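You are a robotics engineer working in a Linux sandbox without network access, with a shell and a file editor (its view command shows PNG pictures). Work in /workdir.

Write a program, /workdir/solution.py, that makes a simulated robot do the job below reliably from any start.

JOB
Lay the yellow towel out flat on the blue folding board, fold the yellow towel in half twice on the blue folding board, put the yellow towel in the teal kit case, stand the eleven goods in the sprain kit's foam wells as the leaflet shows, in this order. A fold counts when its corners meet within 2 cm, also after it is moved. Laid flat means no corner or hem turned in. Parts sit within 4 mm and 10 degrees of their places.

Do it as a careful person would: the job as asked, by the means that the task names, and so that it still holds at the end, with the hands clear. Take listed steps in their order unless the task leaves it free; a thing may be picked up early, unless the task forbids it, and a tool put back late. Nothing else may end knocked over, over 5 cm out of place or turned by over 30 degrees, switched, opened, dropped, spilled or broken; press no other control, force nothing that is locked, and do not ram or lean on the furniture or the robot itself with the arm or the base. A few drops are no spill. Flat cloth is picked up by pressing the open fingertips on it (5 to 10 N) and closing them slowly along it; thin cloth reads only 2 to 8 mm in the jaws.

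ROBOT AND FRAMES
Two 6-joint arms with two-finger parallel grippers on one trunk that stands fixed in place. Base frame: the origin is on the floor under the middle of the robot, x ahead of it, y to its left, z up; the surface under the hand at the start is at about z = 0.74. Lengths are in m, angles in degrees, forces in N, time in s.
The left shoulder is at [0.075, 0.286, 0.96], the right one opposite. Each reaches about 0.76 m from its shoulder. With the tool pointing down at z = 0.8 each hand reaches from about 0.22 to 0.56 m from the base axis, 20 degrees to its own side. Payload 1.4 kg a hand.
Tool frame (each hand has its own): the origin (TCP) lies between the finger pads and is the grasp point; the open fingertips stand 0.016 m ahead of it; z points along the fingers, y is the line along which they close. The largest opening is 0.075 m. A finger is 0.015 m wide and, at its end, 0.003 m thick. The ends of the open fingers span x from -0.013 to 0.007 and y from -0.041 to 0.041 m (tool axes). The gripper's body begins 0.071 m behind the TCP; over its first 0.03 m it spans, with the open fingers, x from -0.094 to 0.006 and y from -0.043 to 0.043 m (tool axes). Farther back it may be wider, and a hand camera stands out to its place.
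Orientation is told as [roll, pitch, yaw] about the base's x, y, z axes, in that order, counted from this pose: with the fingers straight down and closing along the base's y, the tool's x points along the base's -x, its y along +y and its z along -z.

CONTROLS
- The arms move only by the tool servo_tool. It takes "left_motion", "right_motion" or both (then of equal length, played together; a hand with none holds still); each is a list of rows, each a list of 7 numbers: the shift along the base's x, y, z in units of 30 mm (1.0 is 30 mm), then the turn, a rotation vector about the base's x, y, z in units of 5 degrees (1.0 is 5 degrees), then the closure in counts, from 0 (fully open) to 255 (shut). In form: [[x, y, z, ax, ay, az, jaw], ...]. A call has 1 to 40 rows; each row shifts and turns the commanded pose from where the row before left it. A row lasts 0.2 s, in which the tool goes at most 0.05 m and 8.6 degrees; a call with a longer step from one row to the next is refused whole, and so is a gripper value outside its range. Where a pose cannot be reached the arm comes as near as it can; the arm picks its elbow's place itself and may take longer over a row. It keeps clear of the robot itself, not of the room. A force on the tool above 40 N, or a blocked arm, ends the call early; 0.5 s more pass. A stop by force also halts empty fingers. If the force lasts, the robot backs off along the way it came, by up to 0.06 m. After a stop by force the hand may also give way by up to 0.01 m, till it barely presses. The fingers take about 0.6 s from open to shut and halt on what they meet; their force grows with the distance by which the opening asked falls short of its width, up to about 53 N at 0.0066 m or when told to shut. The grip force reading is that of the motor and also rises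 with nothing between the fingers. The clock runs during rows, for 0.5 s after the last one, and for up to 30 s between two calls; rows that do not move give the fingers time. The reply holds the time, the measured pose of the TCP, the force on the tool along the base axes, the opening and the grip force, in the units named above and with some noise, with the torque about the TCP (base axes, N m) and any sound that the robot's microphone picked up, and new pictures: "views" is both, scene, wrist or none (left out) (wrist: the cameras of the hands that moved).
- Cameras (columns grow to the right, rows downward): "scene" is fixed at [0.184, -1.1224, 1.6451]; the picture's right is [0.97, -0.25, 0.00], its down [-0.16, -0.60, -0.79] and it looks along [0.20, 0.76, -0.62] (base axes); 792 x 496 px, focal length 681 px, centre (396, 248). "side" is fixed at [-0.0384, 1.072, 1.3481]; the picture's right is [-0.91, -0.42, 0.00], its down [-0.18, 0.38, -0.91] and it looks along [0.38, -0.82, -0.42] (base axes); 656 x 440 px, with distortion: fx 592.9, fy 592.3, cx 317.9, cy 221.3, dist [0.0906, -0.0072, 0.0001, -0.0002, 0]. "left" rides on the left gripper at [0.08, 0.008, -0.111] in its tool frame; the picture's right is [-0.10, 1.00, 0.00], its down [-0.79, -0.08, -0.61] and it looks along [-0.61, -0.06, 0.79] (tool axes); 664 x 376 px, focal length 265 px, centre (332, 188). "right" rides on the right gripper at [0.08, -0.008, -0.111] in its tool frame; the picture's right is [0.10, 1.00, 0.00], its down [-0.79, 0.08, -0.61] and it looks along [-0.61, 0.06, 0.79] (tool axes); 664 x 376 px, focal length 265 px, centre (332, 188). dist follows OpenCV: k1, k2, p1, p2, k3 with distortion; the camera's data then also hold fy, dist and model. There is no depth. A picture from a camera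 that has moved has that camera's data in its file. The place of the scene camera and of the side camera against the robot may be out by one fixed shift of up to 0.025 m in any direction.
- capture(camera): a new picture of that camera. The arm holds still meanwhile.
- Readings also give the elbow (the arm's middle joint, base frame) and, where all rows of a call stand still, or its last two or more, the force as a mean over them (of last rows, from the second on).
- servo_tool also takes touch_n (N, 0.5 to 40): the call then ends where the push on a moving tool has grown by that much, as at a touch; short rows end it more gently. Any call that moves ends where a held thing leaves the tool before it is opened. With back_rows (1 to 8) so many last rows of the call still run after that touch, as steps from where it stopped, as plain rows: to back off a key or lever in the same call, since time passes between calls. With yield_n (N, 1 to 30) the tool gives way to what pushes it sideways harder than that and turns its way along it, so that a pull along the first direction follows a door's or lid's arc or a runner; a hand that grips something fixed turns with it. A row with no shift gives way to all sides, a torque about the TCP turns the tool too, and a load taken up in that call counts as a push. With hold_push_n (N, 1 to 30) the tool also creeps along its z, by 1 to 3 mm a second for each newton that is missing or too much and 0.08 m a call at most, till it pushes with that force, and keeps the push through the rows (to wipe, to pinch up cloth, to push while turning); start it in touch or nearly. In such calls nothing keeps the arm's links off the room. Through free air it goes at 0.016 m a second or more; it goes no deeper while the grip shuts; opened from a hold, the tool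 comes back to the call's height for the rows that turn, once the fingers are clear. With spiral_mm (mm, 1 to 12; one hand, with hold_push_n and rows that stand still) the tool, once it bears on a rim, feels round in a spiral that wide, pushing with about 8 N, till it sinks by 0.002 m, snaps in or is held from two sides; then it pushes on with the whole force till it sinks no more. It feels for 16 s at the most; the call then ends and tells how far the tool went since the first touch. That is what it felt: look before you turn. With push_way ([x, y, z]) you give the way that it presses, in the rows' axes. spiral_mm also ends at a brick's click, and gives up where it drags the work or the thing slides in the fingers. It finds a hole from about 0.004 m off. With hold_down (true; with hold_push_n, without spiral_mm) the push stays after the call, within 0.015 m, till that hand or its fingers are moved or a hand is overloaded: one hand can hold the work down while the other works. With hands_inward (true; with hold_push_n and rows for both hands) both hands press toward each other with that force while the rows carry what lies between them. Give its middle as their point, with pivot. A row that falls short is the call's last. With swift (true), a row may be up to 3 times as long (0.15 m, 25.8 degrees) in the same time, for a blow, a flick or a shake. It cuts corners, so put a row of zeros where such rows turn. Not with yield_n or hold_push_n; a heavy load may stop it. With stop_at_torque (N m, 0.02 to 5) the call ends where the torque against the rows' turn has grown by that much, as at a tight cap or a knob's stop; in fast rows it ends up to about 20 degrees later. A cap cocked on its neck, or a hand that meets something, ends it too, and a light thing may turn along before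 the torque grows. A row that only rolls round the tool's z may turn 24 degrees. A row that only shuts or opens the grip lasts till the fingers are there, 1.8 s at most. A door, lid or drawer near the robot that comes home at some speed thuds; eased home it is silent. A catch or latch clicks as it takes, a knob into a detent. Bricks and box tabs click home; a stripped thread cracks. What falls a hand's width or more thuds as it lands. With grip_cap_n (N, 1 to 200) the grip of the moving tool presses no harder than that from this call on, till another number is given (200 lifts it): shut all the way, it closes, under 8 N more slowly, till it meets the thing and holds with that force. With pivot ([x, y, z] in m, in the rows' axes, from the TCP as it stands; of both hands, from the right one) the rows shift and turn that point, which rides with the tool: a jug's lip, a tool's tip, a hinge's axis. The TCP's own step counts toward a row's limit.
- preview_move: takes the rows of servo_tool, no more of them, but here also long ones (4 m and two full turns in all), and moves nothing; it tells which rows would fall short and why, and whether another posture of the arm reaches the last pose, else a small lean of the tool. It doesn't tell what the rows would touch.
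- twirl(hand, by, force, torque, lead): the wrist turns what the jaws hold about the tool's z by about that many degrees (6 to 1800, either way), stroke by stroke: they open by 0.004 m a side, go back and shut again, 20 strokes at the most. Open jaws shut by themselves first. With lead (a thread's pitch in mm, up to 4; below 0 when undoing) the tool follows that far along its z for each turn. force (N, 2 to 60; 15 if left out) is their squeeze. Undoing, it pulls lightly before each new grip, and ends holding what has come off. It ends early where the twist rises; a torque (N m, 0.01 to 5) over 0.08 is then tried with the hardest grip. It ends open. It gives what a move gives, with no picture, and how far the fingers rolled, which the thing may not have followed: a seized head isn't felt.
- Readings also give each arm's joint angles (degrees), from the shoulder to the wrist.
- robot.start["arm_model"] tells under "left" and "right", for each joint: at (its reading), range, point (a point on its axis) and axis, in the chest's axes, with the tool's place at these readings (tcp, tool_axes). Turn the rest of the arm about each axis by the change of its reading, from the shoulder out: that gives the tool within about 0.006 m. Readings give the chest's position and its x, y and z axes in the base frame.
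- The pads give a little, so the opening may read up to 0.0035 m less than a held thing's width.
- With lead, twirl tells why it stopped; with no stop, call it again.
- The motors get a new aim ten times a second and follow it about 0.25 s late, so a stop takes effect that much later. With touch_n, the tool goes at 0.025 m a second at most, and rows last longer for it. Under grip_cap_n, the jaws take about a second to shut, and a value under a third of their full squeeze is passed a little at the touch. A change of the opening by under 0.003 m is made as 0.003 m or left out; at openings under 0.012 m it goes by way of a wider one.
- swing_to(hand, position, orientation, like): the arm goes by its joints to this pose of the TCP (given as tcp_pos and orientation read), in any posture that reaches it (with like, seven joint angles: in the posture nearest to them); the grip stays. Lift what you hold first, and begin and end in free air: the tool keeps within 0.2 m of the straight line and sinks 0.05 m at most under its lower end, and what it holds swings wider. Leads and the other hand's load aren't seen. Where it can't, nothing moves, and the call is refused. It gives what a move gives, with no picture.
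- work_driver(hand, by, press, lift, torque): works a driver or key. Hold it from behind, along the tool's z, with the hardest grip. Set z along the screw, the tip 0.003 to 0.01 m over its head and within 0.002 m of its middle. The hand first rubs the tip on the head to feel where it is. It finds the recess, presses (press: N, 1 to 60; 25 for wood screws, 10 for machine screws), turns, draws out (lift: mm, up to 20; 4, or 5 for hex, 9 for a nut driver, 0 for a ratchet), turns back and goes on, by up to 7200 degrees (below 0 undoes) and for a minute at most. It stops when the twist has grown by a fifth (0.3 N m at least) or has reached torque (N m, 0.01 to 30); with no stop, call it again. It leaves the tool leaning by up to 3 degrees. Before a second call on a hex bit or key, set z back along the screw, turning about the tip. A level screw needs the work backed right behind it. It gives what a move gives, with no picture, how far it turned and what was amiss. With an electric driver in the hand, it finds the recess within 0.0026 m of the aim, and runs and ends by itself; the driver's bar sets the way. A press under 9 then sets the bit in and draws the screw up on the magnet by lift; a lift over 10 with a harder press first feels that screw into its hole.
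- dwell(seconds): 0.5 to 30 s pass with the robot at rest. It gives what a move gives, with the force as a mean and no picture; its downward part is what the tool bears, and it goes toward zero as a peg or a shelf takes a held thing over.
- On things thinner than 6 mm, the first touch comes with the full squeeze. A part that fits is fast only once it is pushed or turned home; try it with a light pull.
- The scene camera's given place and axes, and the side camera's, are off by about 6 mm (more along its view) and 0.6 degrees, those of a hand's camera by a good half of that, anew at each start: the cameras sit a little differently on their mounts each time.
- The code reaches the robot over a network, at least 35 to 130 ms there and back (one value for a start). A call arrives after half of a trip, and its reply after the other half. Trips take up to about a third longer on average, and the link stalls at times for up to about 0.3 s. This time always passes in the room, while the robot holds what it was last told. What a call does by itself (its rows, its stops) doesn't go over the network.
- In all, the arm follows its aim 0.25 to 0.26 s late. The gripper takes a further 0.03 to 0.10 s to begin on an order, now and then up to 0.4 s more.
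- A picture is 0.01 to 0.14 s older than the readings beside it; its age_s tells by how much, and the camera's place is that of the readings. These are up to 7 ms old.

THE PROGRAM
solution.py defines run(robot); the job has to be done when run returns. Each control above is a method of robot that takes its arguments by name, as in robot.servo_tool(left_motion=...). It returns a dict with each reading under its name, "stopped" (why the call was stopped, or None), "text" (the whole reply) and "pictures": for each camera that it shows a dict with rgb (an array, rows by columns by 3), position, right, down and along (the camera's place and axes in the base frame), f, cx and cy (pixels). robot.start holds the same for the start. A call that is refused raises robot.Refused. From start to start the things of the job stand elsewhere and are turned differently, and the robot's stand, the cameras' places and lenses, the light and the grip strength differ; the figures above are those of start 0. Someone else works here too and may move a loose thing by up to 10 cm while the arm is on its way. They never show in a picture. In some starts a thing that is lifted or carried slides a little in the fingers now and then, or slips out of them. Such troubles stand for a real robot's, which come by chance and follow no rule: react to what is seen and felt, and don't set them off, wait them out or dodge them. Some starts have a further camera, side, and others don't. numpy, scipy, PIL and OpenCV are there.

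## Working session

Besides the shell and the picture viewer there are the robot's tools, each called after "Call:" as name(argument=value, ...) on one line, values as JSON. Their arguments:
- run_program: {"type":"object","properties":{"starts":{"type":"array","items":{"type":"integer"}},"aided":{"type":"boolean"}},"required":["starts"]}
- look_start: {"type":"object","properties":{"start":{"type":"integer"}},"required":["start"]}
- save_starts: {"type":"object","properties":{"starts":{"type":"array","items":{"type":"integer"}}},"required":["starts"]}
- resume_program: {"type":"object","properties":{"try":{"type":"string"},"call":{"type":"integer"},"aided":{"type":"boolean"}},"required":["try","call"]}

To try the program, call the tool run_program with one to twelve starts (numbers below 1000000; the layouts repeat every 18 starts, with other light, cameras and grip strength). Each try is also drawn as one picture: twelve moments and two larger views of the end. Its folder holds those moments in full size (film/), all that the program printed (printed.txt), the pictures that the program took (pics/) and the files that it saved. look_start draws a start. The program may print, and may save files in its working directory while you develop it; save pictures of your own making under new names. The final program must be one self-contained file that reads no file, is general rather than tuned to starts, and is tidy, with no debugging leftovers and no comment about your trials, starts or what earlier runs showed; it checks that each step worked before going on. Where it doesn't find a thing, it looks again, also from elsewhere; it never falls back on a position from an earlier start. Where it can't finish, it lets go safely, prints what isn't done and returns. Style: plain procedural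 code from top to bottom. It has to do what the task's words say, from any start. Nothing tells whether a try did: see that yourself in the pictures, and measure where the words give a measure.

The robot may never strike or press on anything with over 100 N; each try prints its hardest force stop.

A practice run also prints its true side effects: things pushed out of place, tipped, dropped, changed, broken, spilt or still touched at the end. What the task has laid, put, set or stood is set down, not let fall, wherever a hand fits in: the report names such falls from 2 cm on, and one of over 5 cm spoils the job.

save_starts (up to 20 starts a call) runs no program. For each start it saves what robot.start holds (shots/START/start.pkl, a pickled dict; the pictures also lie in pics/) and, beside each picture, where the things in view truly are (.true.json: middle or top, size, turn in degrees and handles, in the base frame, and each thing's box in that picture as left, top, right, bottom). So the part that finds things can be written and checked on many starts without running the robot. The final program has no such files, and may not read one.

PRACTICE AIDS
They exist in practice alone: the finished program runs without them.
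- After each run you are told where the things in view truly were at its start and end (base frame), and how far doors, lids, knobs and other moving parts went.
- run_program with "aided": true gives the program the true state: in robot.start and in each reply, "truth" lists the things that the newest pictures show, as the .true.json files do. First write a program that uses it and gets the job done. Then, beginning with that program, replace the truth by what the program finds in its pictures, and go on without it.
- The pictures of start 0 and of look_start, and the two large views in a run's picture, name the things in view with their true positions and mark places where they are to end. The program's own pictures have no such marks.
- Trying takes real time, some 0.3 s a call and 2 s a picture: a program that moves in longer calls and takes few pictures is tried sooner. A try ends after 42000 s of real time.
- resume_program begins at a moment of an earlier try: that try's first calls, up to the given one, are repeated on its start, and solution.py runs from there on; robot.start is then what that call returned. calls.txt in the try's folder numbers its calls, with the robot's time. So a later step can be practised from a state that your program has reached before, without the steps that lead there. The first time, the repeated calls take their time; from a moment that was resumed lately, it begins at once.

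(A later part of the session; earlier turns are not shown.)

```bash
cd /workdir; cat src/g_goods.py
```

```text
# --------------------------------------------------------------------------------------- planning a grip
# A hold is the right tool's pose in a good's axes. A place is a foot and axes that a good is to have.

PAD = np.array([0.001, 0.0, 0.010])
GRIP_DEPTH = {"bandage": 0.016, "jar": 0.013, "can": 0.022, "roll": 0.005, "box": 0.017, "vial": 0.015}
HEADINGS, TILTS = np.arange(0, 360, 7.5) * DEG, np.arange(-60, 101, 2.5) * DEG
FINGER_GAP = 0.006


def distance_to(good, points):
    half = half_size(good.kind)
    local = (points - good.foot) @ good.axes - half * UP
    if good.kind == "box":
        return outside_box(local, half)
    return outside_box(stack(norm(local[..., :2]), local[..., 2]), half[1:])


def finger_points(width):
    """Points all over the two fingers, in the tool's axes."""
    rings = FINGER.reshape(4, 4, 3)
    rings = np.vstack([np.linspace(a, b, count, endpoint=False) for a, b, count in zip(rings, rings[1:], (4, 3, 2))]
                      + [rings[3:]])
    backs = np.linspace(rings[:, 1], rings[:, 3], 5).reshape(-1, 3)
    points = np.vstack([rings[:, 0], backs]) + [0, width / 2, 0]
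    return np.vstack([points, points * [1, -1, 1]])


def body_points():
    """Points on the underside of the right hand's body and round its camera, in the tool's axes."""
    palm = stack(*combinations(np.linspace(-0.094, 0.006, 6), np.linspace(-0.045, 0.045, 6), [-0.06]))
    back = stack(*combinations([-0.094, 0.006], np.linspace(-0.045, 0.045, 4), [-0.08, -0.1, -0.13, -0.16]))
    camera = S.mount["right"][0] + stack(*combinations(*[(-0.012, 0.012)] * 3))
    return np.vstack([palm, back, camera, S.mount["right"][0] - np.outer([0.03, 0.05], [1, 0, 0])])


def goods_gap(points, but):
    """The least distance from each set of points to all the goods but one."""
    near = [good for good in S.goods if good is not but and norm(points[..., :2] - good.foot[:2]).min() < 0.12]
    return np.min([np.full(points.shape[:-2], 0.05)] + [distance_to(good, points).min(-1) for good in near], 0)


def ground_gap(points):
    return (points[..., 2] - ground_under(points)).min(-1)


def leaflet_line():
    """The leaflet stands beyond this x and leans away from the robot."""
    return S.x[BOARD][0] + BOARD_HALF[0] + 0.02


def crowding(gap, wanted):
    return np.where(gap > 0, 3 * np.maximum(1 - gap / wanted, 0) ** 2, np.inf)


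def holds_on(kind, depth, short):
    """The holds on a good, some way below its top and short of its middle, for each tilt and each heading."""
    headings = np.arange(4) * np.pi / 2 if kind == "box" else HEADINGS
    axes = attitude(headings, TILTS[:, None])
    return (GOODS[kind][1] - depth) * UP - axes @ PAD - short * at_height(axes[..., 2], 0.0), axes


def width_of(kind, hold):
    """How wide a good is between the fingers."""
    return 2 * np.where((kind == "box") & (np.abs(hold[1][..., 0, 1]) > 0.7), BOX_HALF[0], GOODS[kind][0])


def pose_at(place, hold):
    return place.foot + turned(place.axes, hold[0]), place.axes @ hold[1]


def hold_costs(good, place, holds, gap):
    """What it costs to have holds on a good at places, with the fingers `gap` from its sides."""
    tcp, axes = pose_at(place, holds)
    axes = np.broadcast_to(axes, tcp.shape + (3,))
    q, above = (joints_for("right", (tcp + rise * UP, axes)) for rise in (0, 0.08))
    cost = np.maximum(2 * strain_of("right", q), strain_of("right", above))
    cost += crowding(np.minimum(body_gap("right", q), body_gap("right", above)), 0.016) * 0.7
    widths = np.broadcast_to(width_of(good.kind, holds), cost.shape)
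    farthest = max(leaflet_line(), place.foot[..., 0].max() + 0.03)
    for width in np.unique(widths):
        for part, air in ((finger_points(width + 2 * gap), 0.0), (body_points(), 0.007)):
            pick = np.isfinite(cost) & (widths == width)
            if pick.any():
                points = placed(part, (tcp[pick], axes[pick]))
                ahead = (farthest + 0.35 * (points[..., 2] - TABLE_Z) - points[..., 0]).min(-1)
                cost[pick] += crowding(goods_gap(points, good) - air, 0.009) + crowding(ahead, 0.006) / 3
                cost[pick] += crowding(ground_gap(points) - air + 0.005, air + 0.006) / 2
    sight = np.linspace(S.mount["right"][0], PAD + 0.02 * UP, 12)[2:-2]
    return cost + 0.7 * (goods_gap(placed(sight, (tcp, axes)), good) < 0.006)


def well_place(index):
    foot = at_height(from_frame(S.x[CASE], WELLS[index][1]), FLOOR_Z)
    return SimpleNamespace(foot=foot, axes=rot_z(S.x[CASE][2]))


def entry(index, ways):
    """The places by which a good enters its well: leaning toward a way, low edge first, on to the wall, upright."""
    kind, well = WELLS[index][0], well_place(index)
    lean, bias = (16 if kind == "vial" else 12) * DEG, 0.004 if kind == "box" else 0.003
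    dip = lean * norm(half_size(kind)[:2]) / np.sqrt(2) * (1.35 if kind == "box" else 1)
    way = rot_z(ways + S.x[CASE][2])
    stops = [(-bias, dip + 0.009, 1), (-bias, dip + 0.0025, 1), (-bias, -0.0015, 1), (0.002, -0.0045, 1),
             (0.003, -0.008, 0.35), (0.001, FLOOR_Z - FOAM_Z, 0)]
    return [SimpleNamespace(foot=at_height(well.foot, FOAM_Z + z) + along * way[..., 0],
                            axes=way @ rot_y(share * lean) @ rot_z(-ways)) for along, z, share in stops]


def entry_costs(good, index, holds):
    """The ways in which a good may lean into a well, and what each costs with each of some holds."""
    ways = (np.arange(4) + 0.5) * np.pi / 2 if good.kind == "box" else np.arange(8) * np.pi / 4
    place = entry(index, ways[:, None])[3]
    skin = placed(np.vstack([points for _, points, _ in surface(good.kind, 0.004)]), (place.foot, place.axes))
    sideways = direction(ways) @ holds[1][:, :2, 1].T
    return ways, hold_costs(good, place, holds, 0) + crowding(goods_gap(skin, good), 0.004) - 0.5 * sideways ** 2 + 0.5


def free_spots(good):
    """The roomiest spots on the table at three distances that suit the right hand, and what each costs."""
    spots = at_height(level_grid((0.42, -0.35), (0.12, 0.18), 0.03).reshape(3, -1, 2), TABLE_Z)
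    room = np.minimum(goods_gap(spots[..., None, :] + 0.01 * UP, good),
                      outside_box(to_frame(S.x[CASE], spots), CASE_HALF) - 0.02)
    costs = crowding(room - GOODS[good.kind][0], 0.025) + 30 * norm(spots[..., :2] - [0.38, -0.36]) ** 2
    return spots[range(3), costs.argmin(1)], costs.min(1)


def plan_move(good, index=None):
    """The cheapest way to move a good to a well or else to a free spot: its cost and the holds at both ends."""
    spots = [(resting(good.kind, spot[:2], 0, 0), cost) for spot, cost in zip(*free_spots(good))]
    if posture_of(good):
        spots += [(resting(good.kind, spots[0][0].foot[:2], side * 110 * DEG, posture_of(good)), 3) for side in (1, -1)]
    best = SimpleNamespace(cost=np.inf)
    for depth, short, extra in ((1, 0, 0), (0.45, 0, 1.5), (0.3, 0.009 if good.kind == "box" else 0.004, 4)):
        if best.cost < extra:
            break
        holds = holds_on(good.kind, max(depth * GRIP_DEPTH[good.kind], 0.002), short)
        taking = hold_costs(good, good, holds, FINGER_GAP) + extra + 1 - good.match
        for tcp, axes in S.missed:
            alike = np.trace(axes.T @ good.axes @ holds[1], axis1=-2, axis2=-1) > 1 + 2 * np.cos(20 * DEG)
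            taking += 0.8 * alike * (norm(pose_at(good, holds)[0] - tcp) < 0.03)
        taking += ((TILTS[:, None] - 12 * DEG) / (50 * DEG if index is None else 25 * DEG)) ** 2
        taking += 20 * (good.axes @ holds[1])[..., 2, 1] ** 2
        turns = np.arange(taking.shape[1])
        turns = np.abs(wrap(turns - turns[:, None], len(turns)))
        changes = np.where((good.kind == "box") & (turns % 2 == 1) & (index is not None), np.inf, 0.003 * turns)
        for place, cost in spots if index is None else [(well_place(index), 0)]:
            pairs = taking[:, :, None] + hold_costs(good, place, holds, 0.0025)[:, None] + changes + cost
            costs = pairs.min(1)
            pick = np.unravel_index(np.argsort(costs, None)[:80], costs.shape)
            costs = costs[pick]
            if index is not None:
                costs += entry_costs(good, index, (holds[0][pick], holds[1][pick]))[1].min(0)
            if costs.min() < best.cost:
                tilt, last = np.array(pick)[:, costs.argmin()]
                first = pairs[tilt, :, last].argmin()
                take, leave = ((holds[0][tilt, i], holds[1][tilt, i]) for i in (first, first if index is None else last))
                best = SimpleNamespace(cost=costs.min(), good=good, index=index, take=take, leave=leave)
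    return best


def plan_for(index):
    """The next move toward filling a well: straight there, or by way of a free spot where the grip is awkward."""
    loose = [good for good in S.goods if good.well is None]
    fitting = [good for good in loose if good.kind == WELLS[index][0]]
    best = min((plan_move(good, index) for good in fitting), key=lambda plan: plan.cost)
    neighbours = [good for good in loose if any(0 < norm(good.foot - other.foot) < 0.09 for other in fitting)]
    for goods, limit in ((fitting, 2.9), (neighbours, 99)):
        if best.cost > limit:
            plans = [plan_move(good) for good in goods if not good.shifted]
            best = min([best] + plans, key=lambda plan: plan.cost + 1.5 * (plan is not best))
    if not np.isfinite(best.cost):
        see_goods(look_from_above(at_height(patch(fitting[0].foot, 0.04), TABLE_Z + 0.03), S.looked_from, 0.88))
        if len(S.looked_from) > 4:
            raise Stuck(f"there is no way to take the {WELLS[index][0]}")
        raise Missed("a good seems out of reach")
    return best


# ------------------------------------------------------------------------------------- handling the goods

def cross_over(pose, width):
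    """Take the right hand to a pose: up, over all that stands in the way and clear of the leaflet, and down."""
    now, held = tool_pose("right"), S.held
    points = [finger_points(max(width, opening("right"))), body_points()]
    points = np.vstack(points + ([(outline_points(held.kind) - held.hold[0]) @ held.hold[1]] if held else []))
    turning = norm(vector_of(pose[1] @ now[1].T)) > 30 * DEG or norm(pose[0] - now[0]) > 0.05
    for height in np.arange(0, 0.25, 0.012) + min(now[0][2], pose[0][2]):
        ends = [(np.array([np.clip(0.21, x, x + 0.02), y, max(z, height)]), axes) for (x, y, z), axes in (now, pose)]
        inner = [(np.r_[np.clip(place[0], 0.23, leaflet_line() - 0.11), place[1:]], axes) for place, axes in ends]
        route = [ends[0], *(inner if turning else []), ends[1]]
        across = np.vstack([np.linspace(joints_for("right", a), joints_for("right", b),
                                        3 * int(np.ceil(way_between("right", a, b) / 0.035)) + 1)[1:]
                            for a, b in zip(route, route[1:])] + [joints_for("right", ends[1])] * 3)
        swept = placed(points, real_pose("right", S.x[PART["right"]], across, S.play["right"], S.slack["right"]))
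        if min(goods_gap(swept, held).min(), ground_gap(swept).min()) > 0.014:
            break
    rise = paths_through({"right": [ends[0]]}, 0.025)["right"]
    sink = [joints_for("right", blend(ends[1], pose, share))
            for share in shares_of(way_between("right", ends[1], pose), 0.025, True)]
    path = rise + list(across[2:-3:3]) + sink
    done = pursue({"right": path}, {"right": np.where(np.arange(len(path)) < len(rise), S.jaw["right"], width)})
    check_hold()
    return done


def check_hold():
    """Keep the held good's pose up to date with the hand, and notice when it has slipped out."""
    good = S.held
    if good:
        tcp, axes = tool_pose("right")
        good.axes = axes @ good.hold[1].T
        good.foot = tcp - good.axes @ good.hold[0]
        if opening("right") < 0.5 * width_of(good.kind, good.hold):
            S.held, S.search = None, tcp[:2]
            forget(good)
            raise Missed("a good has slipped out")


def look_at_goods():
    """A picture by the right hand, with the seated goods following the case and the held one the hand."""
    check_hold()
    view = look("right")
    check_hold()
    for good in S.goods:
        if good.well is not None:
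            vars(good).update(vars(well_place(good.well)))
    return view


def look_from_above(points, tried, lowest=0.92):
    pose = viewpoint("right", points, lowest, tried)
    tried.append(pose[0])
    cross_over(pose, OPEN)
    return look_at_goods()


def missing_kinds():
    known = [good.kind for good in S.goods]
    return [kind for kind in GOODS if known.count(kind) < [each for each, _ in WELLS].count(kind)]


def find_goods():
    """Look over the table from one place after another, beginning where one went missing, till all are known."""
    spots, tried, rounds = [], [], 0
    while missing_kinds():
        if not len(spots):
            if rounds == 3:
                raise Stuck("not to be found: " + ", ".join(missing_kinds()))
            spots = level_grid((0.48, -0.3 + 0.1 * rounds), (0.3, 0.26 + 0.16 * rounds), 0.04).reshape(-1, 2)
            spots, rounds = at_height(spots, TABLE_Z + 0.03), rounds + 1
        middle = spots[norm(spots[:, :2] - S.search).argmin()]
        view = look_from_above(spots[norm(spots - middle) < 0.17], tried)
        see_goods(view, missing_kinds() if S.handled or rounds > 1 else ())
        seen = in_sight(view, project(view, spots)) & (norm(spots - view.pose[0]) < 0.45)
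        spots = spots[~seen & (norm(spots - middle) > 0.05)]


def headroom(good):
    """How far the hand has to rise from its hold for the fingertips to clear a good."""
    return placed(outline_points(good.kind), (good.foot, good.axes))[:, 2].max() + 0.014


def take(plan):
    """Grip a good after a close look at it."""
    good, width = plan.good, float(width_of(plan.good.kind, plan.take))
    S.handled, S.search = True, good.foot[:2]
    for _ in range(2):
        pose = pose_at(good, plan.take)
        rise = headroom(good) - (pose[0] + pose[1] @ FINGERTIPS)[2]
        cross_over(shifted(pose, rise * UP), width + 2 * FINGER_GAP)
        see_goods(look_at_goods())
        if not any(each is good for each in S.goods):
            raise Missed("a good is not where it was")
        if norm(pose_at(good, plan.take)[0] + rise * UP - tool_pose("right")[0]) < 0.012:
            break
    if not np.isfinite(hold_costs(good, good, (plan.take[0][None], plan.take[1][None]), FINGER_GAP - 0.002)).all():
        raise Missed("there is no room for the fingers")
    pose = pose_at(good, plan.take)
    pursue(paths_through({"right": [shifted(pose, (rise - 0.006) * UP)]}, 0.01))
    settle({"right": shifted(pose, (rise - 0.006) * UP)}, 0.003)
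    if glide({"right": [pose]}, 0.01) and norm(tool_pose("right")[0] - pose[0]) < 0.008:
        work_jaws({"right": [0, 0]}, grip_cap_n=14 if good.kind == "box" else 18, free=False)
    if not -0.0055 < opening("right") - width < 0.004:
        work_jaws({"right": [width + 2 * FINGER_GAP] * 3}, free=False)
        pursue(paths_through({"right": [shifted(tool_pose("right"), rise * UP)]}, 0.012))
        S.missed.append(pose)
        forget(good)
        raise Missed("the fingers did not close on the good")
    off, across = good.axes.T @ (tool_pose("right")[0] - pose[0]), plan.take[1][:, 1]
    off = plan.leave[1] @ plan.take[1].T @ (off - across * (off @ across))
    good.hold, good.doubt, S.held = (plan.leave[0] + off, plan.leave[1]), 2.5 if stands(good) else 6, good
    check_hold()


def look_in_hand():
    """See how the held good really sits between the fingers."""
    view, good = look_at_goods(), S.held
    tcp, axes = tool_pose("right")
    across, up = axes[:, 1], good.axes[:, 2]
    for doubt, turn in np.array([(good.doubt, 0.14), (11, 0.3)]) * (0.6 if good.kind == "roll" else 1):
        shifts = [0.0015 * doubt * up, 0.0011 * doubt * np.cross(across, up), 0.002 * across]
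        seen = fit_good(good, [view], shifts, [turn * across], tcp + axes @ PAD)
        if seen.match > 0.42 and seen.shown > 0.25:
            good.hold, good.doubt = (seen.axes.T @ (tcp - seen.foot), seen.axes.T @ axes), 1
            break
    check_hold()
    return view


def release():
    """Press the held good home, open the fingers as far as there is room, and lift them off."""
    good, width = S.held, float(width_of(S.held.kind, S.held.hold))
    bear_down(["right"], 2)
    check_hold()
    gap = np.clip(goods_gap(placed(finger_points(width), tool_pose("right")), good) - 0.003, 0.0028, FINGER_GAP)
    work_jaws({"right": [width + 2 * gap] * 3}, free=False)
    S.held = None
    pursue(paths_through({"right": [shifted(tool_pose("right"), (headroom(good) - tip_of("right")[2]) * UP)]}, 0.01))


def set_down():
    """Stand the held good on a free spot, or lay it there with its top toward the robot if the hold allows no more."""
    good = S.held
    spots, costs = free_spots(good)
    turns = rot_z(HEADINGS) @ np.array([np.eye(3), good.axes])[:, None, None]
    feet = spots[:, None] - (outline_points(good.kind) @ turns[..., 2, :, None]).min(-2) * UP
    costs = costs[:, None] + hold_costs(good, SimpleNamespace(foot=feet, axes=turns), good.hold, FINGER_GAP)
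    costs = np.minimum(costs, 99) + 20 * (1 - turns[..., 2, 2]) + 4 * turns[..., 0, 2]
    askew, spot, heading = np.unravel_index(costs.argmin(), costs.shape)
    place = SimpleNamespace(foot=feet[askew, spot, heading], axes=turns[askew, 0, heading])
    cross_over(shifted(pose_at(place, good.hold), 0.016 * UP), 0)
    look_in_hand()
    glide({"right": [shifted(pose_at(place, good.hold), -0.002 * UP)]}, 0.005, free=False)
    release()
    lying, S.search = posture_of(good), middle_of(good)[:2]
    place = resting(good.kind, S.search, heading_of(good.axes[:, 2 if lying else 0]), lying)
    vars(good).update(vars(place), shifted=not lying)
    see_goods(look_at_goods())


def shows_case(view):
    """Whether a picture has the case, or the goods in it, where they are thought to be."""
    looks = [agreement(good, view) for good in S.goods if good.well is not None]
    return view.case_seen or any(shown > 0.3 and match > 0.35 for shown, match in looks)


def has_entered(good, index):
    """Whether the whole foot of the held good is down in a well."""
    rim = placed(outline_points(good.kind), (good.foot, good.axes))[:16]
    return rim[:, 2].max() < FOAM_Z - 0.004 and norm((good.foot - well_place(index).foot)[:2]) < 0.006


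def seat(index):
    """Lower the held good into a well, trying other ways of leaning it until it is seen to be in."""
    good, failures = S.held, 0
    for _ in range(6):
        ways, costs = entry_costs(good, index, (good.hold[0][None], good.hold[1][None]))
        choice = (costs[:, 0] + failures).argmin()
        if not np.isfinite(costs[choice, 0]):
            break
        cross_over(pose_at(entry(index, ways[choice])[0], good.hold), 0)
        if not shows_case(look_in_hand()):
            cross_over((at_height(tool_pose("right")[0], 0.94), tool_pose("right")[1]), 0)
            find_case("right")
            continue
        stops = [pose_at(place, good.hold) for place in entry(index, ways[choice])]
        if norm(stops[0][0] - tool_pose("right")[0]) > 0.015:
            continue
        glide({"right": stops[1:2]}, 0.006)
        settle({"right": stops[1]}, 0.002)
        glide({"right": stops[2:]}, 0.005, free=False)
        look_in_hand()
        if has_entered(good, index):
            home = shifted(tool_pose("right"), min(FLOOR_Z - good.foot[2], 0) * UP)
            glide({"right": [home if stands(good) else pose_at(well_place(index), good.hold)]}, 0.005, free=False)
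            release()
            vars(good).update(vars(well_place(index)), well=index)
            return S.filled.add(index)
        failures = failures + 0.7 * (np.arange(len(ways)) == choice)
        pursue(paths_through({"right": [shifted(tool_pose("right"), 0.016 * UP)]}, 0.006), free=False)
    raise Missed("a good does not go into its well")


def sits_well(good, views):
    """Whether pictures show a good upright and down in its well."""
    seen = fit_good(good, views, np.eye(3) * 0.002, np.eye(3)[:2] * 0.1, good.foot + 0.01 * UP)
    off, sight = 2 * (middle_of(seen) - middle_of(good)) + good.foot - seen.foot, unit(good.foot - views[-1].pose[0])
    leeway = 1.3 if len(views) > 1 else 1
    return (seen.shown > 0.3 and seen.match > 0.36 / leeway and abs(seen.foot[2] - FLOOR_Z) < 0.0042 * leeway
            and seen.axes[2, 2] > np.cos((12 if good.kind == "roll" else 8) * DEG * leeway)
            and norm(off - sight * (off @ sight)) < 0.0048 * leeway)


def check_seated(good, view):
    """Make sure that a good sits in its well, looking from elsewhere if in doubt; if not, it counts as loose again."""
    views, tried = [view], []
    for _ in range(3):
        if sits_well(good, views):
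            return
        tried += list(tool_pose("right")[0] + np.vstack([np.eye(3), -np.eye(3)]) * 0.04)
        views.append(look_from_above(at_height(patch(good.foot, 0.06), FOAM_Z + 0.02), tried, 0.88))
    if not sits_well(good, views[1:]):
        seen = fit_good(good, views, np.eye(3) * 0.007, np.eye(3)[:2] * 0.3)
        S.filled.remove(good.well)
        vars(good).update(vars(seen), well=None, shifted=False, distance=0.0)
        if seen.match < 0.4:
            S.search = good.foot[:2]
            forget(good)


def stand_goods():
    """Fill the wells in the leaflet's order, and look at them all once more at the end."""
    S.search, S.handled, S.missed, S.looked_from = np.array([0.4, -0.3]), False, [], []
    park("left")
    find_case("right")
    for _ in range(4 * len(WELLS)):
        try:
            if S.held:
                set_down()
            find_goods()
            if len(S.filled) < len(WELLS):
                plan = plan_for(min(set(range(len(WELLS))) - S.filled))
                take(plan)
                if plan.index is not None:
                    seat(plan.index)
                    check_seated(plan.good, look_at_goods())
            else:
                view = look_from_above(at_height(from_frame(S.x[CASE], patch((0.1, 0), (0.06, 0.11))), FOAM_Z), [])
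                for good in [good for good in S.goods if good.well is not None]:
                    check_seated(good, view)
                if len(S.filled) == len(WELLS):
                    return
        except Missed:
            continue
    raise Stuck("the goods do not come to stand in their wells")
```

```bash
cd /workdir; cat src/a_core.py src/f_goods_sight.py
```

```text
"""Flatten and fold the towel, put it in the sprain kit's case, and stand the goods in their wells.

Lengths are in metres and angles in radians. A pose is a pair (position, rotation matrix) in the base frame.
"""
from contextlib import suppress
from functools import cache
from types import SimpleNamespace

import cv2
import numpy as np
from scipy import ndimage
from scipy.optimize import least_squares
from scipy.spatial.transform import Rotation

DEG = np.pi / 180
UP = np.array([0.0, 0.0, 1.0])
HANDS = ("left", "right")
SIDE = {"left": 1, "right": -1}
OTHER = {"left": "right", "right": "left"}

# The arms and their hands.
SHOULDER_UP = 0.0409
SHOULDER = np.array([0.02, 0.0, 0.0])
UPPER_ARM = np.array([0.0, 0.0, 0.264])
FOREARM = np.array([0.245, 0.0, 0.06])
WRIST = np.array([0.074, 0.0, 0.0])
HAND = np.array([0.1663, 0.0, -0.044])
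STRAIGHT = -np.arctan2(FOREARM[0], FOREARM[2])
TOOL_AXES = np.array([[0.0, 0.0, 1.0], [0.0, 1.0, 0.0], [-1.0, 0.0, 0.0]])
POINTING_DOWN = np.diag([-1.0, 1.0, -1.0])
FINGERTIPS = np.array([0.004, 0.0, 0.016])
OPEN = 0.075
JOINT_FRICTION = np.array([0.3, 1.7, 1.05, 1.35, 1.05, 1.15]) * DEG
STIFFNESS = np.array([80, 80, 80, 20, 20, 20])
BEAM_MIDDLE, BEAM_HALF = np.array([0.04, 0.0, 0.82]), np.array([0.122, 0.435, 0.034])
HOME = np.array([0, 15, 0, 72, 0, 0]) * DEG

# The table, the board and the case. The case's x runs from the towel's bay to the foam.
TABLE_Z = 0.74
BOARD_HALF, BOARD_Z = np.array([0.1883, 0.2083]), 0.746
CASE_HALF, RIM_Z, FOAM_Z, FLOOR_Z = np.array([0.168, 0.110]), 0.763, 0.7575, 0.744
BAY_MIDDLE, BAY_HALF = np.array([-0.0625, 0.0]), np.array([0.102, 0.106])
WELL_PLAY = 0.001

# Half the width (and half the depth, for the box) and the height of each kind of goods.
GOODS = {
    "bandage": (0.021, 0.050),
    "jar": (0.0195, 0.041),
    "can": (0.0175, 0.090),
    "roll": (0.021, 0.025),
    "box": (0.011, 0.055),
    "vial": (0.008, 0.052),
}
BOX_HALF = np.array([0.020, 0.011])

# The leaflet's plan, in its order: which kind goes where in the case.
WELLS = [
    ("bandage", (0.135, 0.0795)), ("bandage", (0.135, 0.0265)),
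    ("jar", (0.135, -0.0787)), ("can", (0.135, -0.0265)),
    ("roll", (0.076, 0.0795)), ("roll", (0.076, 0.0265)),
    ("box", (0.076, -0.0177)),
    ("vial", (0.0911, -0.0568)), ("vial", (0.0911, -0.0878)),
    ("vial", (0.0611, -0.0568)), ("vial", (0.0611, -0.0878)),
]

S = SimpleNamespace()


class Stuck(Exception):
    """A step cannot be finished."""


class Missed(Exception):
    """A grip did not take, or did not hold."""


# ---------------------------------------------------------------------------------------------- geometry

def rotation(axis, angle):
    """Rotation matrices about the x, y or z axis."""
    i, j = (axis + 1) % 3, (axis + 2) % 3
    m = np.zeros(np.shape(angle) + (3, 3))
    m[..., axis, axis] = 1
    m[..., i, i] = m[..., j, j] = np.cos(angle)
    m[..., j, i] = np.sin(angle)
    m[..., i, j] = -m[..., j, i]
    return m


def rot_x(a):
    return rotation(0, a)


def rot_y(a):
    return rotation(1, a)


def rot_z(a):
    return rotation(2, a)


def turned(axes, v):
    return (axes @ np.asarray(v, float)[..., None])[..., 0]


def placed(points, pose):
    return pose[0][..., None, :] + points @ np.swapaxes(pose[1], -1, -2)


def stack(*parts):
    return np.stack(np.broadcast_arrays(*parts), -1)


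def combinations(*options):
    return [grid.ravel() for grid in np.meshgrid(*options, indexing="ij")]


def turn_of(vector):
    return cv2.Rodrigues(np.asarray(vector, float))[0]


def vector_of(turn):
    return Rotation.from_matrix(turn).as_rotvec()


def wrap(a, period=2 * np.pi):
    return (a + period / 2) % period - period / 2


def norm(v):
    return np.linalg.norm(v, axis=-1)


def unit(v):
    return v / (norm(v)[..., None] + 1e-12)


def heading_of(v):
    return np.arctan2(v[..., 1], v[..., 0])


def direction(a):
    return np.stack([np.cos(a), np.sin(a)], -1)


def at_height(xy, z):
    xy = np.asarray(xy, float)[..., :2]
    return np.concatenate([xy, np.broadcast_to(z, xy.shape[:-1])[..., None]], -1)


def from_frame(frame, xy):
    """Points given in a level frame (x, y, yaw), in the base frame."""
    return np.asarray(xy)[..., :2] @ rot_z(frame[2])[:2, :2].T + frame[:2]


def to_frame(frame, xy):
    return (np.asarray(xy)[..., :2] - frame[:2]) @ rot_z(frame[2])[:2, :2]


def outside_box(xy, half):
    """Signed distance from a centred rectangle or box."""
    d = np.abs(xy) - half
    return norm(np.maximum(d, 0)) + np.minimum(d.max(-1), 0)


def attitude(heading, tilt):
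    """Tool axes that close on a level line across `heading`, the fingers leaning that way by `tilt`."""
    return rot_z(heading) @ rot_y(-tilt) @ POINTING_DOWN


def blend(a, b, share):
    return a[0] + (b[0] - a[0]) * share, turn_of(vector_of(b[1] @ a[1].T) * share) @ a[1]


# -------------------------------------------------------------------------------------------- kinematics

def arm_points(hand, q):
    """The elbow, the two wrist joints and the TCP, with the tool's axes, for one set of joint angles or many."""
    swing, pitches = rot_z(q[..., 0]), np.cumsum(q[..., 1:4], -1)
    upper, fore, wrist = (swing @ rot_y(pitches[..., i]) for i in range(3))
    tool = wrist @ rot_z(q[..., 4]) @ rot_x(q[..., 5])
    elbow = S.base[hand] + swing @ SHOULDER + upper @ UPPER_ARM
    joint = elbow + fore @ FOREARM
    centre = joint + wrist @ WRIST
    return elbow, joint, centre, centre + tool @ HAND, tool @ TOOL_AXES


def forward(hand, q):
    return arm_points(hand, q)[3:]


def inverse(hand, pose):
    """The joint angles for one pose or many; the elbow comes out straight where it is too far."""
    tool = pose[1] @ TOOL_AXES.T
    centre = pose[0] - S.base[hand] - tool @ HAND
    swing = heading_of(centre)
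    m = rot_z(-swing) @ tool
    pitch, yaw = np.arctan2(-m[..., 2, 0], m[..., 0, 0]), np.arcsin(np.clip(m[..., 1, 0], -1, 1))
    roll = np.arctan2(-m[..., 1, 2], m[..., 1, 1])
    out = norm(centre[..., :2]) - SHOULDER[0] - WRIST[0] * np.cos(pitch)
    up = centre[..., 2] + WRIST[0] * np.sin(pitch)
    a, b = norm(UPPER_ARM), norm(FOREARM)
    bend = np.arccos(np.clip((out ** 2 + up ** 2 - a ** 2 - b ** 2) / (2 * a * b), -1, 1))
    shoulder = np.arctan2(out, up) - np.arctan2(b * np.sin(bend), a + b * np.cos(bend))
    elbow = bend + STRAIGHT
    return stack(swing, shoulder, elbow, pitch - shoulder - elbow, yaw, roll)


def jacobian(hand, q):
    places = forward(hand, q + np.vstack([np.zeros(6), 1e-6 * np.eye(6)]))[0]
    return (places[1:] - places[0]).T / 1e-6


def joints_for(hand, pose):
    """The motor angles that put the real tool at a pose."""
    part = S.x[PART[hand]]
    q = inverse(hand, (pose[0] - part[SHIFT], pose[1]))
    return q - joint_errors(part, q, S.play[hand]) - S.slack[hand]


def turns_for(hand, shift):
    """How the joints turn for each metre that the tool shifts along a vector."""
    tcp, axes = forward(hand, S.q[hand])
    return (inverse(hand, (tcp + 0.01 * shift, axes)) - S.q[hand]) / 0.01


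def room_of(hand, q):
    """How far the joints stay from their ends and the elbow from being stretched."""
    low, high = S.limits[hand]
    return np.minimum(np.minimum(q - low, high - q).min(-1), 0.36 * (q[..., 2] - STRAIGHT - 11 * DEG))


def tool_pose(hand):
    return real_pose(hand, S.x[PART[hand]], S.q[hand], S.play[hand], S.slack[hand])


def bearing(hand, xy):
    return heading_of(np.asarray(xy)[..., :2] - S.base[hand][:2])


def opening(hand):
    return S.reply[hand + "_gripper_width"]


def read_pose(reply, hand):
    turn = Rotation.from_euler("xyz", reply[hand + "_orientation"], degrees=True).as_matrix()
    return np.array(reply[hand + "_tcp_pos"]), turn @ POINTING_DOWN


def take_readings(reply):
    S.reply = reply
    S.q = {hand: inverse(hand, read_pose(reply, hand)) for hand in HANDS}


def set_up(robot):
    S.__dict__.clear()
    S.robot, S.base, S.limits, S.play, S.jaw, S.aim, S.friction, S.doubt = robot, {}, {}, {}, {}, {}, {}, {}
    for hand in HANDS:
        model = robot.start["arm_model"][hand]
        S.base[hand] = np.round(robot.start["chest position"], 3) + model["point"][0] + SHOULDER_UP * UP
        ends = (np.delete(model["range"], 2, 0).T - [0, 0, 90, 0, 90, 0]) * DEG
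        S.limits[hand] = np.sort(ends * [-SIDE[hand], 1, 1, 1, SIDE[hand], -SIDE[hand]], 0)
        S.play[hand], S.jaw[hand], S.aim[hand] = np.zeros(6), OPEN, read_pose(robot.start, hand)
        S.friction[hand] = JOINT_FRICTION.copy()
        S.doubt[hand] = np.eye(2) * (0.2 * JOINT_FRICTION[:, None, None]) ** 2
    take_readings(robot.start)


# -------------------------------------------------------------------------------------- seeing the goods
# A good has a kind, a foot (the middle of its underside) and axes, of which z runs from its foot to its top.
# Its pose is found by moving a coloured model of it until that covers the most pixels of the same colours.

# Each kind's profile from the middle of its foot to that of its top: share of its width, height, colour so far.
PROFILES = {
    "bandage": [(0.89, 0, "beige"), (0.99, 0.003, "beige"), (0.98, 0.0153, "beige"), (0.98, 0.0342, "navy"),
                (0.98, 0.048, "beige"), (0.88, 0.05, "beige"), (0, 0.05, "beige")],
    "jar": [(0.93, 0, "green"), (0.99, 0.002, "green"), (0.97, 0.0395, "green"), (0, 0.041, "green")],
    "can": [(1.01, 0.0035, "white"), (1.01, 0.0638, "blue"), (0.9, 0.087, "white"), (0, 0.09, "white")],
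    "roll": [(0.65, 0, "brown"), (1, 0, "white"), (1, 0.024, "grey"), (0.65, 0.025, "white"), (0, 0.025, "brown")],
    "box": [(0.98, 0, "red"), (0.97, 0.0548, "red"), (0, 0.055, "red")],
    "vial": [(0.9, 0, "pink"), (1.02, 0.012, "pink"), (1, 0.034, "pink"), (0.85, 0.0415, "pink"),
             (0.64, 0.051, "white"), (0, 0.052, "white")],
}
TOWEL_TOP = 0.775
MAIN_COLOUR = {"bandage": "beige", "jar": "green", "can": "blue", "roll": "brown", "box": "red", "vial": "pink"}

# Each colour's ranges of warmth, coolness and light, the mix of red, green and blue that measures it, and its weight.
COLOURS = {
    "beige": ((0.08, 0.26), (-0.22, -0.06), (0.12, 1.1), (1, 0, -1), 1),
    "navy": ((-0.7, 0.05), (0.22, 0.9), (0.0, 0.4), (-1, 0, 1), 0.7),
    "green": ((-2, -0.07), (-1.2, -0.03), (0.08, 1.1), (-0.5, 1, -0.5), 1),
    "blue": ((-2, -0.3), (0.38, 1.5), (0.08, 0.8), (0, -1, 1), 1),
    "brown": ((0.1, 0.6), (-0.9, -0.18), (0.0, 0.6), (1, 0, -0.9), 1),
    "red": ((0.45, 2), (-0.6, 0.06), (0.05, 0.9), (1, -1, 0), 1),
    "pink": ((0.2, 0.85), (0.08, 0.5), (0.1, 1.1), (1, -1, 0), 1),
    "white": ((-0.08, 0.04), (0.03, 0.11), (0.25, 2), None, 0.3),
    "grey": ((-0.15, 0.06), (-0.05, 0.115), (0.15, 0.76), None, 0.3),
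}


def half_size(kind):
    radius, height = GOODS[kind]
    return np.r_[BOX_HALF if kind == "box" else (radius, radius), height / 2]


def girth(kind, angles):
    """Points round a good's cross-section."""
    around = direction(angles)
    return around / (np.abs(around).max(-1, keepdims=True) if kind == "box" else 1) * half_size(kind)[:2]


def outline_points(kind):
    """Points round a good's foot and top, in its axes."""
    return np.vstack([at_height(girth(kind, np.arange(16) * np.pi / 8), z) for z in (0.0, GOODS[kind][1])])


def middle_of(good):
    return good.foot + good.axes[:, 2] * GOODS[good.kind][1] / 2


@cache
def surface(kind, step):
    """For each part of a good its colour, points all over it, and the outward area that each point stands for."""
    parts, start = [], np.zeros(2)
    for *end, colour in PROFILES[kind]:
        size = half_size(kind)[:2].mean()
        count = int(np.pi * (start[0] + end[0]) * size * norm((end - start) * [size, 1]) / step ** 2) + 8
        along, angles = (np.arange(count)[:, None] + 0.5) / count, np.arange(count) * 2.39996
        points, beside, ahead = (at_height(spot[:, :1] * girth(kind, angles + turn), spot[:, 1])
                                 for shift, turn in ((0, 0), (0, 1e-4), (1e-4, 0))
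                                 for spot in [start + (along + shift) * (end - start)])
        areas = np.cross(beside - points, ahead - points) * 2e8 * np.pi / count
        parts.append((colour, points, areas * COLOURS[colour][4]))
        start = np.array(end)
    return parts


def pixels_in(view, colour):
    ranges = zip((view.warm, view.cool, view.light), COLOURS[colour])
    return np.all([(values > low) & (values < high) for values, (low, high) in ranges], 0)


def hulls_of(mask):
    filled = mask.astype(np.uint8)
    for outline in cv2.findContours(filled, cv2.RETR_EXTERNAL, cv2.CHAIN_APPROX_SIMPLE)[0]:
        cv2.fillConvexPoly(filled, cv2.convexHull(outline), 1)
    return filled > 0


def likeness(view, colour):
    """From 1 where a picture shows a colour to -1 where it does not, passing 0 halfway across each edge."""
    if colour not in view.likeness:
        own, mix = pixels_in(view, colour), COLOURS[colour][3]
        if colour == "brown":
            own = hulls_of(own | grow(own, 8) & (view.light < 0.2) & (view.cool < -0.01) & (view.warm > -0.02))
        like = 2.0 * own - 1
        if mix:
            amount = view.shade @ np.float32(mix)
            peak = cv2.dilate(amount * own, np.ones((7, 7)))
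            like = np.where(own & grow(own, -2), 1, np.clip(4 * amount / np.maximum(peak, 1e-6) - 2, -1, 1))
            like[(peak <= 0) | (amount > 1.3 * peak)] = -1
        like, haze = (cv2.GaussianBlur(like.astype(np.float32), (0, 0), blur) for blur in (0.8, 3))
        view.likeness[colour] = np.dstack([like, np.ones_like(like), like - haze])
    return view.likeness[colour]


def covered_by(view, goods, margin):
    return grow(np.any([np.zeros(view.hidden.shape)] + [silhouette(view, good) for good in goods], 0), margin)


def evidence(view, good):
    """What a picture tells about each of a good's colours, leaving out what other goods hide or mimic."""
    others = [other for other in S.goods if other is not good]
    before = [other for other in others if norm(middle_of(other) - view.pose[0]) < norm(middle_of(good) - view.pose[0])]
    alike = covered_by(view, [other for other in others if other.kind == good.kind], 2) & ~covered_by(view, [good], -2)
    free = ~covered_by(view, before, 2) & ~alike & (view.hidden == 0)
    free[[0, -1]] = free[:, [0, -1]] = False
    return {colour: likeness(view, colour) * free[..., None] for *_, colour in PROFILES[good.kind]}


def coverage(good, feet, axes, view, maps, step):
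    """For many poses: the pixels that agree less those that don't, those seen, the edges that agree, all pixels."""
    totals = np.zeros((len(feet), 4))
    sunk = FOAM_Z if outside_box(to_frame(S.x[CASE], good.foot), CASE_HALF) < 0 else 0
    cameras, alongs = ((view.pose[0] - feet)[:, None] @ axes)[:, 0], view.pose[1][:, 2] @ axes
    for colour, points, areas in surface(good.kind, step):
        facing = np.maximum(cameras @ areas.T - (points * areas).sum(1), 0)
        points, facing = points[facing.any(0)], facing[:, facing.any(0)]
        spots = feet[:, None] + points @ axes.transpose(0, 2, 1)
        depths = np.maximum(alongs @ points.T - (cameras * alongs).sum(1, keepdims=True), 0.03)
        pixels = facing * view.f ** 2 / depths ** 3 * np.clip((spots[..., 2] - sunk) / 0.002 + 0.5, 0, 1)
        totals += np.c_[(pixels[:, None] @ sample(maps[colour], project(view, spots)))[:, 0], pixels.sum(1)]
    return totals


def agreement(good, view):
    """What share of a good is in a picture's sight, and how well that matches the picture."""
    totals = coverage(good, good.foot[None], good.axes[None], view, evidence(view, good), 0.004)[0]
    return totals[1] / (totals[3] + 1e-6), totals[0] / (totals[1] + 0.05 * totals[3] + 1e-6)


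def fit_good(good, views, shifts, turns=(), pivot=None):
    """Where pictures show a good, given some likely shifts and turns about a pivot, and how well it matches there."""
    freedoms = np.array([np.r_[shift, 0, 0, 0] for shift in shifts] + [np.r_[0, 0, 0, turn] for turn in turns])
    maps, pivot = [evidence(view, good) for view in views], middle_of(good) if pivot is None else pivot
    mean, root, chance = np.zeros(len(freedoms)), np.eye(len(freedoms)), np.random.default_rng(0)
    step = 0.0012 * 1.5 ** int(np.log(max(min(norm(good.foot - view.pose[0]) for view in views) / 0.15, 1)) / 0.4)

    def judge(amounts, step):
        moves = amounts @ freedoms
        turn = Rotation.from_rotvec(moves[:, 3:]).as_matrix()
        feet, axes = pivot + moves[:, :3] + turn @ (good.foot - pivot), turn @ good.axes
        return feet, axes, np.array([coverage(good, feet, axes, *each, step) for each in zip(views, maps)])

    for rounds in range(12):
        steps = chance.normal(size=(8 * len(mean) + 8, len(mean))) @ root
        trials = mean + np.vstack([steps, -steps])
        totals = judge(trials, step * (2 if rounds < 6 else 1))[2]
        scores = totals @ ([1, 0, 0.5, 0] if rounds < 3 else [0.1, 0, 2, 0])
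        scores = (scores / (0.2 * np.sqrt(totals[..., 3].mean(1, keepdims=True)) + 1)).sum(0)
        best = trials[np.argsort(2.5 * np.log1p(trials ** 2 / 4).sum(1) - scores)[:len(trials) // 5]]
        root = np.linalg.cholesky(0.25 * root.T @ root + 0.75 * (best - mean).T @ (best - mean) / len(best)).T
        mean = best.mean(0)
    feet, axes, totals = judge(mean[None], step)
    shares = totals[:, 0] / (totals[:, 0, 3:] + 1e-6)
    return SimpleNamespace(kind=good.kind, foot=feet[0], axes=axes[0], shown=shares[:, 1].max(),
                           explained=totals[:, 0, 0].sum(), match=shares[:, 0].sum() / (shares[:, 1].sum() + 0.05))


def ground_under(points):
    """The height of the table, the board, the case or the towel in it."""
    local = to_frame(S.x[CASE], points)
    outside = outside_box(local, CASE_HALF)
    ground = np.where(outside_box(to_frame(S.x[BOARD], points), BOARD_HALF) < 0.003, BOARD_Z, TABLE_Z)
    ground = np.where(outside < 0.003, np.where(outside > -0.007, RIM_Z, FOAM_Z), ground)
    return np.where(outside_box(local - BAY_MIDDLE, BAY_HALF) < -0.015, TOWEL_TOP, ground)


def resting(kind, xy, heading, lying):
    """A good that stands at a spot (0), or lies there on its broad (1) or narrow (2) side, its top toward a heading."""
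    axes, half = rot_z(heading) @ rot_y((lying > 0) * np.pi / 2) @ rot_z((lying == 1) * np.pi / 2), half_size(kind)
    middle = at_height(xy, ground_under(xy) + half[2 - lying])
    return SimpleNamespace(kind=kind, foot=middle - half[2] * axes[:, 2], axes=axes)


def posture_of(good):
    lying = 2 - np.abs(good.axes[2]).argmax()
    return lying if good.kind == "box" else min(lying, 1)


def stands(good):
    return good.axes[2, 2] > np.cos(8 * DEG)


def fit_resting(good, view, spread, turn):
    """Where a picture shows a good that keeps its posture on level ground."""
    turns = [turn * UP] * (good.kind == "box" or not stands(good))
    seen = fit_good(good, [view], np.diag([spread, spread, 0.0007]), turns)
    seen.foot[2], seen.distance = good.foot[2], norm(middle_of(seen) - view.pose[0])
    return seen


def stands_out(good, view):
    """Whether a good shows against the table, the board or the case, unlike a picture or a thing in the room."""
    body = silhouette(view, good)
    around = grow(body, 7) & ~grow(body, 3) & ~covered_by(view, S.goods, 2) & (view.hidden == 0)
    table = (np.abs(view.warm) < 0.05) & (np.abs(view.cool + 0.01) < 0.04) & (view.light > 0.45)
    return (pixels_in(view, MAIN_COLOUR[good.kind])[around].sum() < 0.3 * around.sum()
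            and (ground_under(middle_of(good)) > TABLE_Z or table[around].sum() > 0.35 * around.sum()))


def best_posture(kind, view, uv, postures):
    """The good that best explains a picture round a pixel, of those that rest in one of these ways."""
    seen = []
    for lying in postures:
        level = half_size(kind)[2 - lying] * (2 if kind == "roll" and not lying else 1)
        xy = on_level(view, uv, ground_under(on_level(view, uv, TABLE_Z + level)) + level)[:2]
        headings = np.arange(3 if kind == "box" else 6 if lying else 1) * np.pi / 3
        seen += [fit_resting(resting(kind, xy, heading, lying), view, 0.007, 0.5) for heading in headings]
    return max(seen, key=lambda good: good.match)


def doubt_posture(good, seen, view):
    """Where a good matches a picture poorly, the other way of resting that matches it clearly better, if any."""
    if seen.match < (0.86 if good.kind == "box" else 0.68):
        goods, now = S.goods, posture_of(good)
        forget(good)
        other = best_posture(good.kind, view, project(view, middle_of(seen)),
                             [lying for lying in range(3 if good.kind == "box" else 2) if lying != now])
        S.goods = goods
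        better = other.match > max(seen.match + 0.09, 0.45) and other.explained > 0.85 * seen.explained
        return other if better and other.shown > 0.6 else None


def good_in_patch(view, kind, uv, may_lie):
    """The standing or lying good that best explains a patch of its main colour, if there is one."""
    radius, height = GOODS[kind]
    spot = on_level(view, uv.mean(0), TABLE_Z + height / 2)
    area = len(uv) * (norm(spot - view.pose[0]) / view.f) ** 2 / (2 * radius * (0.008 if kind == "roll" else height))
    if norm(spot - view.pose[0]) > 0.65 or not 0.05 < area < 8 or outside_box(spot[:2] - [0.48, -0.05], [0.4, 0.65]) > 0:
        return None
    seen = best_posture(kind, view, uv.mean(0), [0])
    seen = may_lie and doubt_posture(seen, seen, view) or seen
    return seen if seen.match > 0.35 and seen.shown > 0.6 and stands_out(seen, view) else None


def forget(good):
    S.goods = [other for other in S.goods if other is not good]


def see_goods(view, fallen=()):
    """Bring the loose goods up to date with a picture: move those it shows, drop those it lacks, add new ones."""
    for good in sorted(S.goods, key=lambda good: norm(good.foot - view.pose[0])):
        distance = norm(middle_of(good) - view.pose[0])
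        if good.well is None and distance < max(1.5 * good.distance, 0.3) and agreement(good, view)[0] > 0.4:
            seen = fit_resting(good, view, 0.005 + 0.01 * distance, 0.15)
            other = doubt_posture(good, seen, view) if norm((good.foot - tip_of("right"))[:2]) < 0.04 else None
            if other or seen.match < 0.3 and seen.shown > 0.5:
                forget(good)
                S.goods += [SimpleNamespace(well=None, shifted=False, **vars(other))] if other else []
            elif seen.match > 0.3 and distance < max(good.distance, 0.2):
                vars(good).update(vars(seen))
    for kind, colour in MAIN_COLOUR.items():
        own = pixels_in(view, colour) & ~view.yellow & (view.hidden == 0) & ~covered_by(view, S.goods, 5)
        patches, count = ndimage.label(grow(grow(grow(own, -1), 5 if kind == "bandage" else 3), -1))
        for label in np.flatnonzero(np.bincount(patches.ravel())[1:] > 12) + 1:
            seen = good_in_patch(view, kind, pixels_of(patches == label), kind in fallen)
            if seen and all(norm(middle_of(good) - middle_of(seen)) > 0.018 + 0.02 * seen.distance for good in S.goods):
                S.goods.append(SimpleNamespace(well=None, shifted=False, **vars(seen)))
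```

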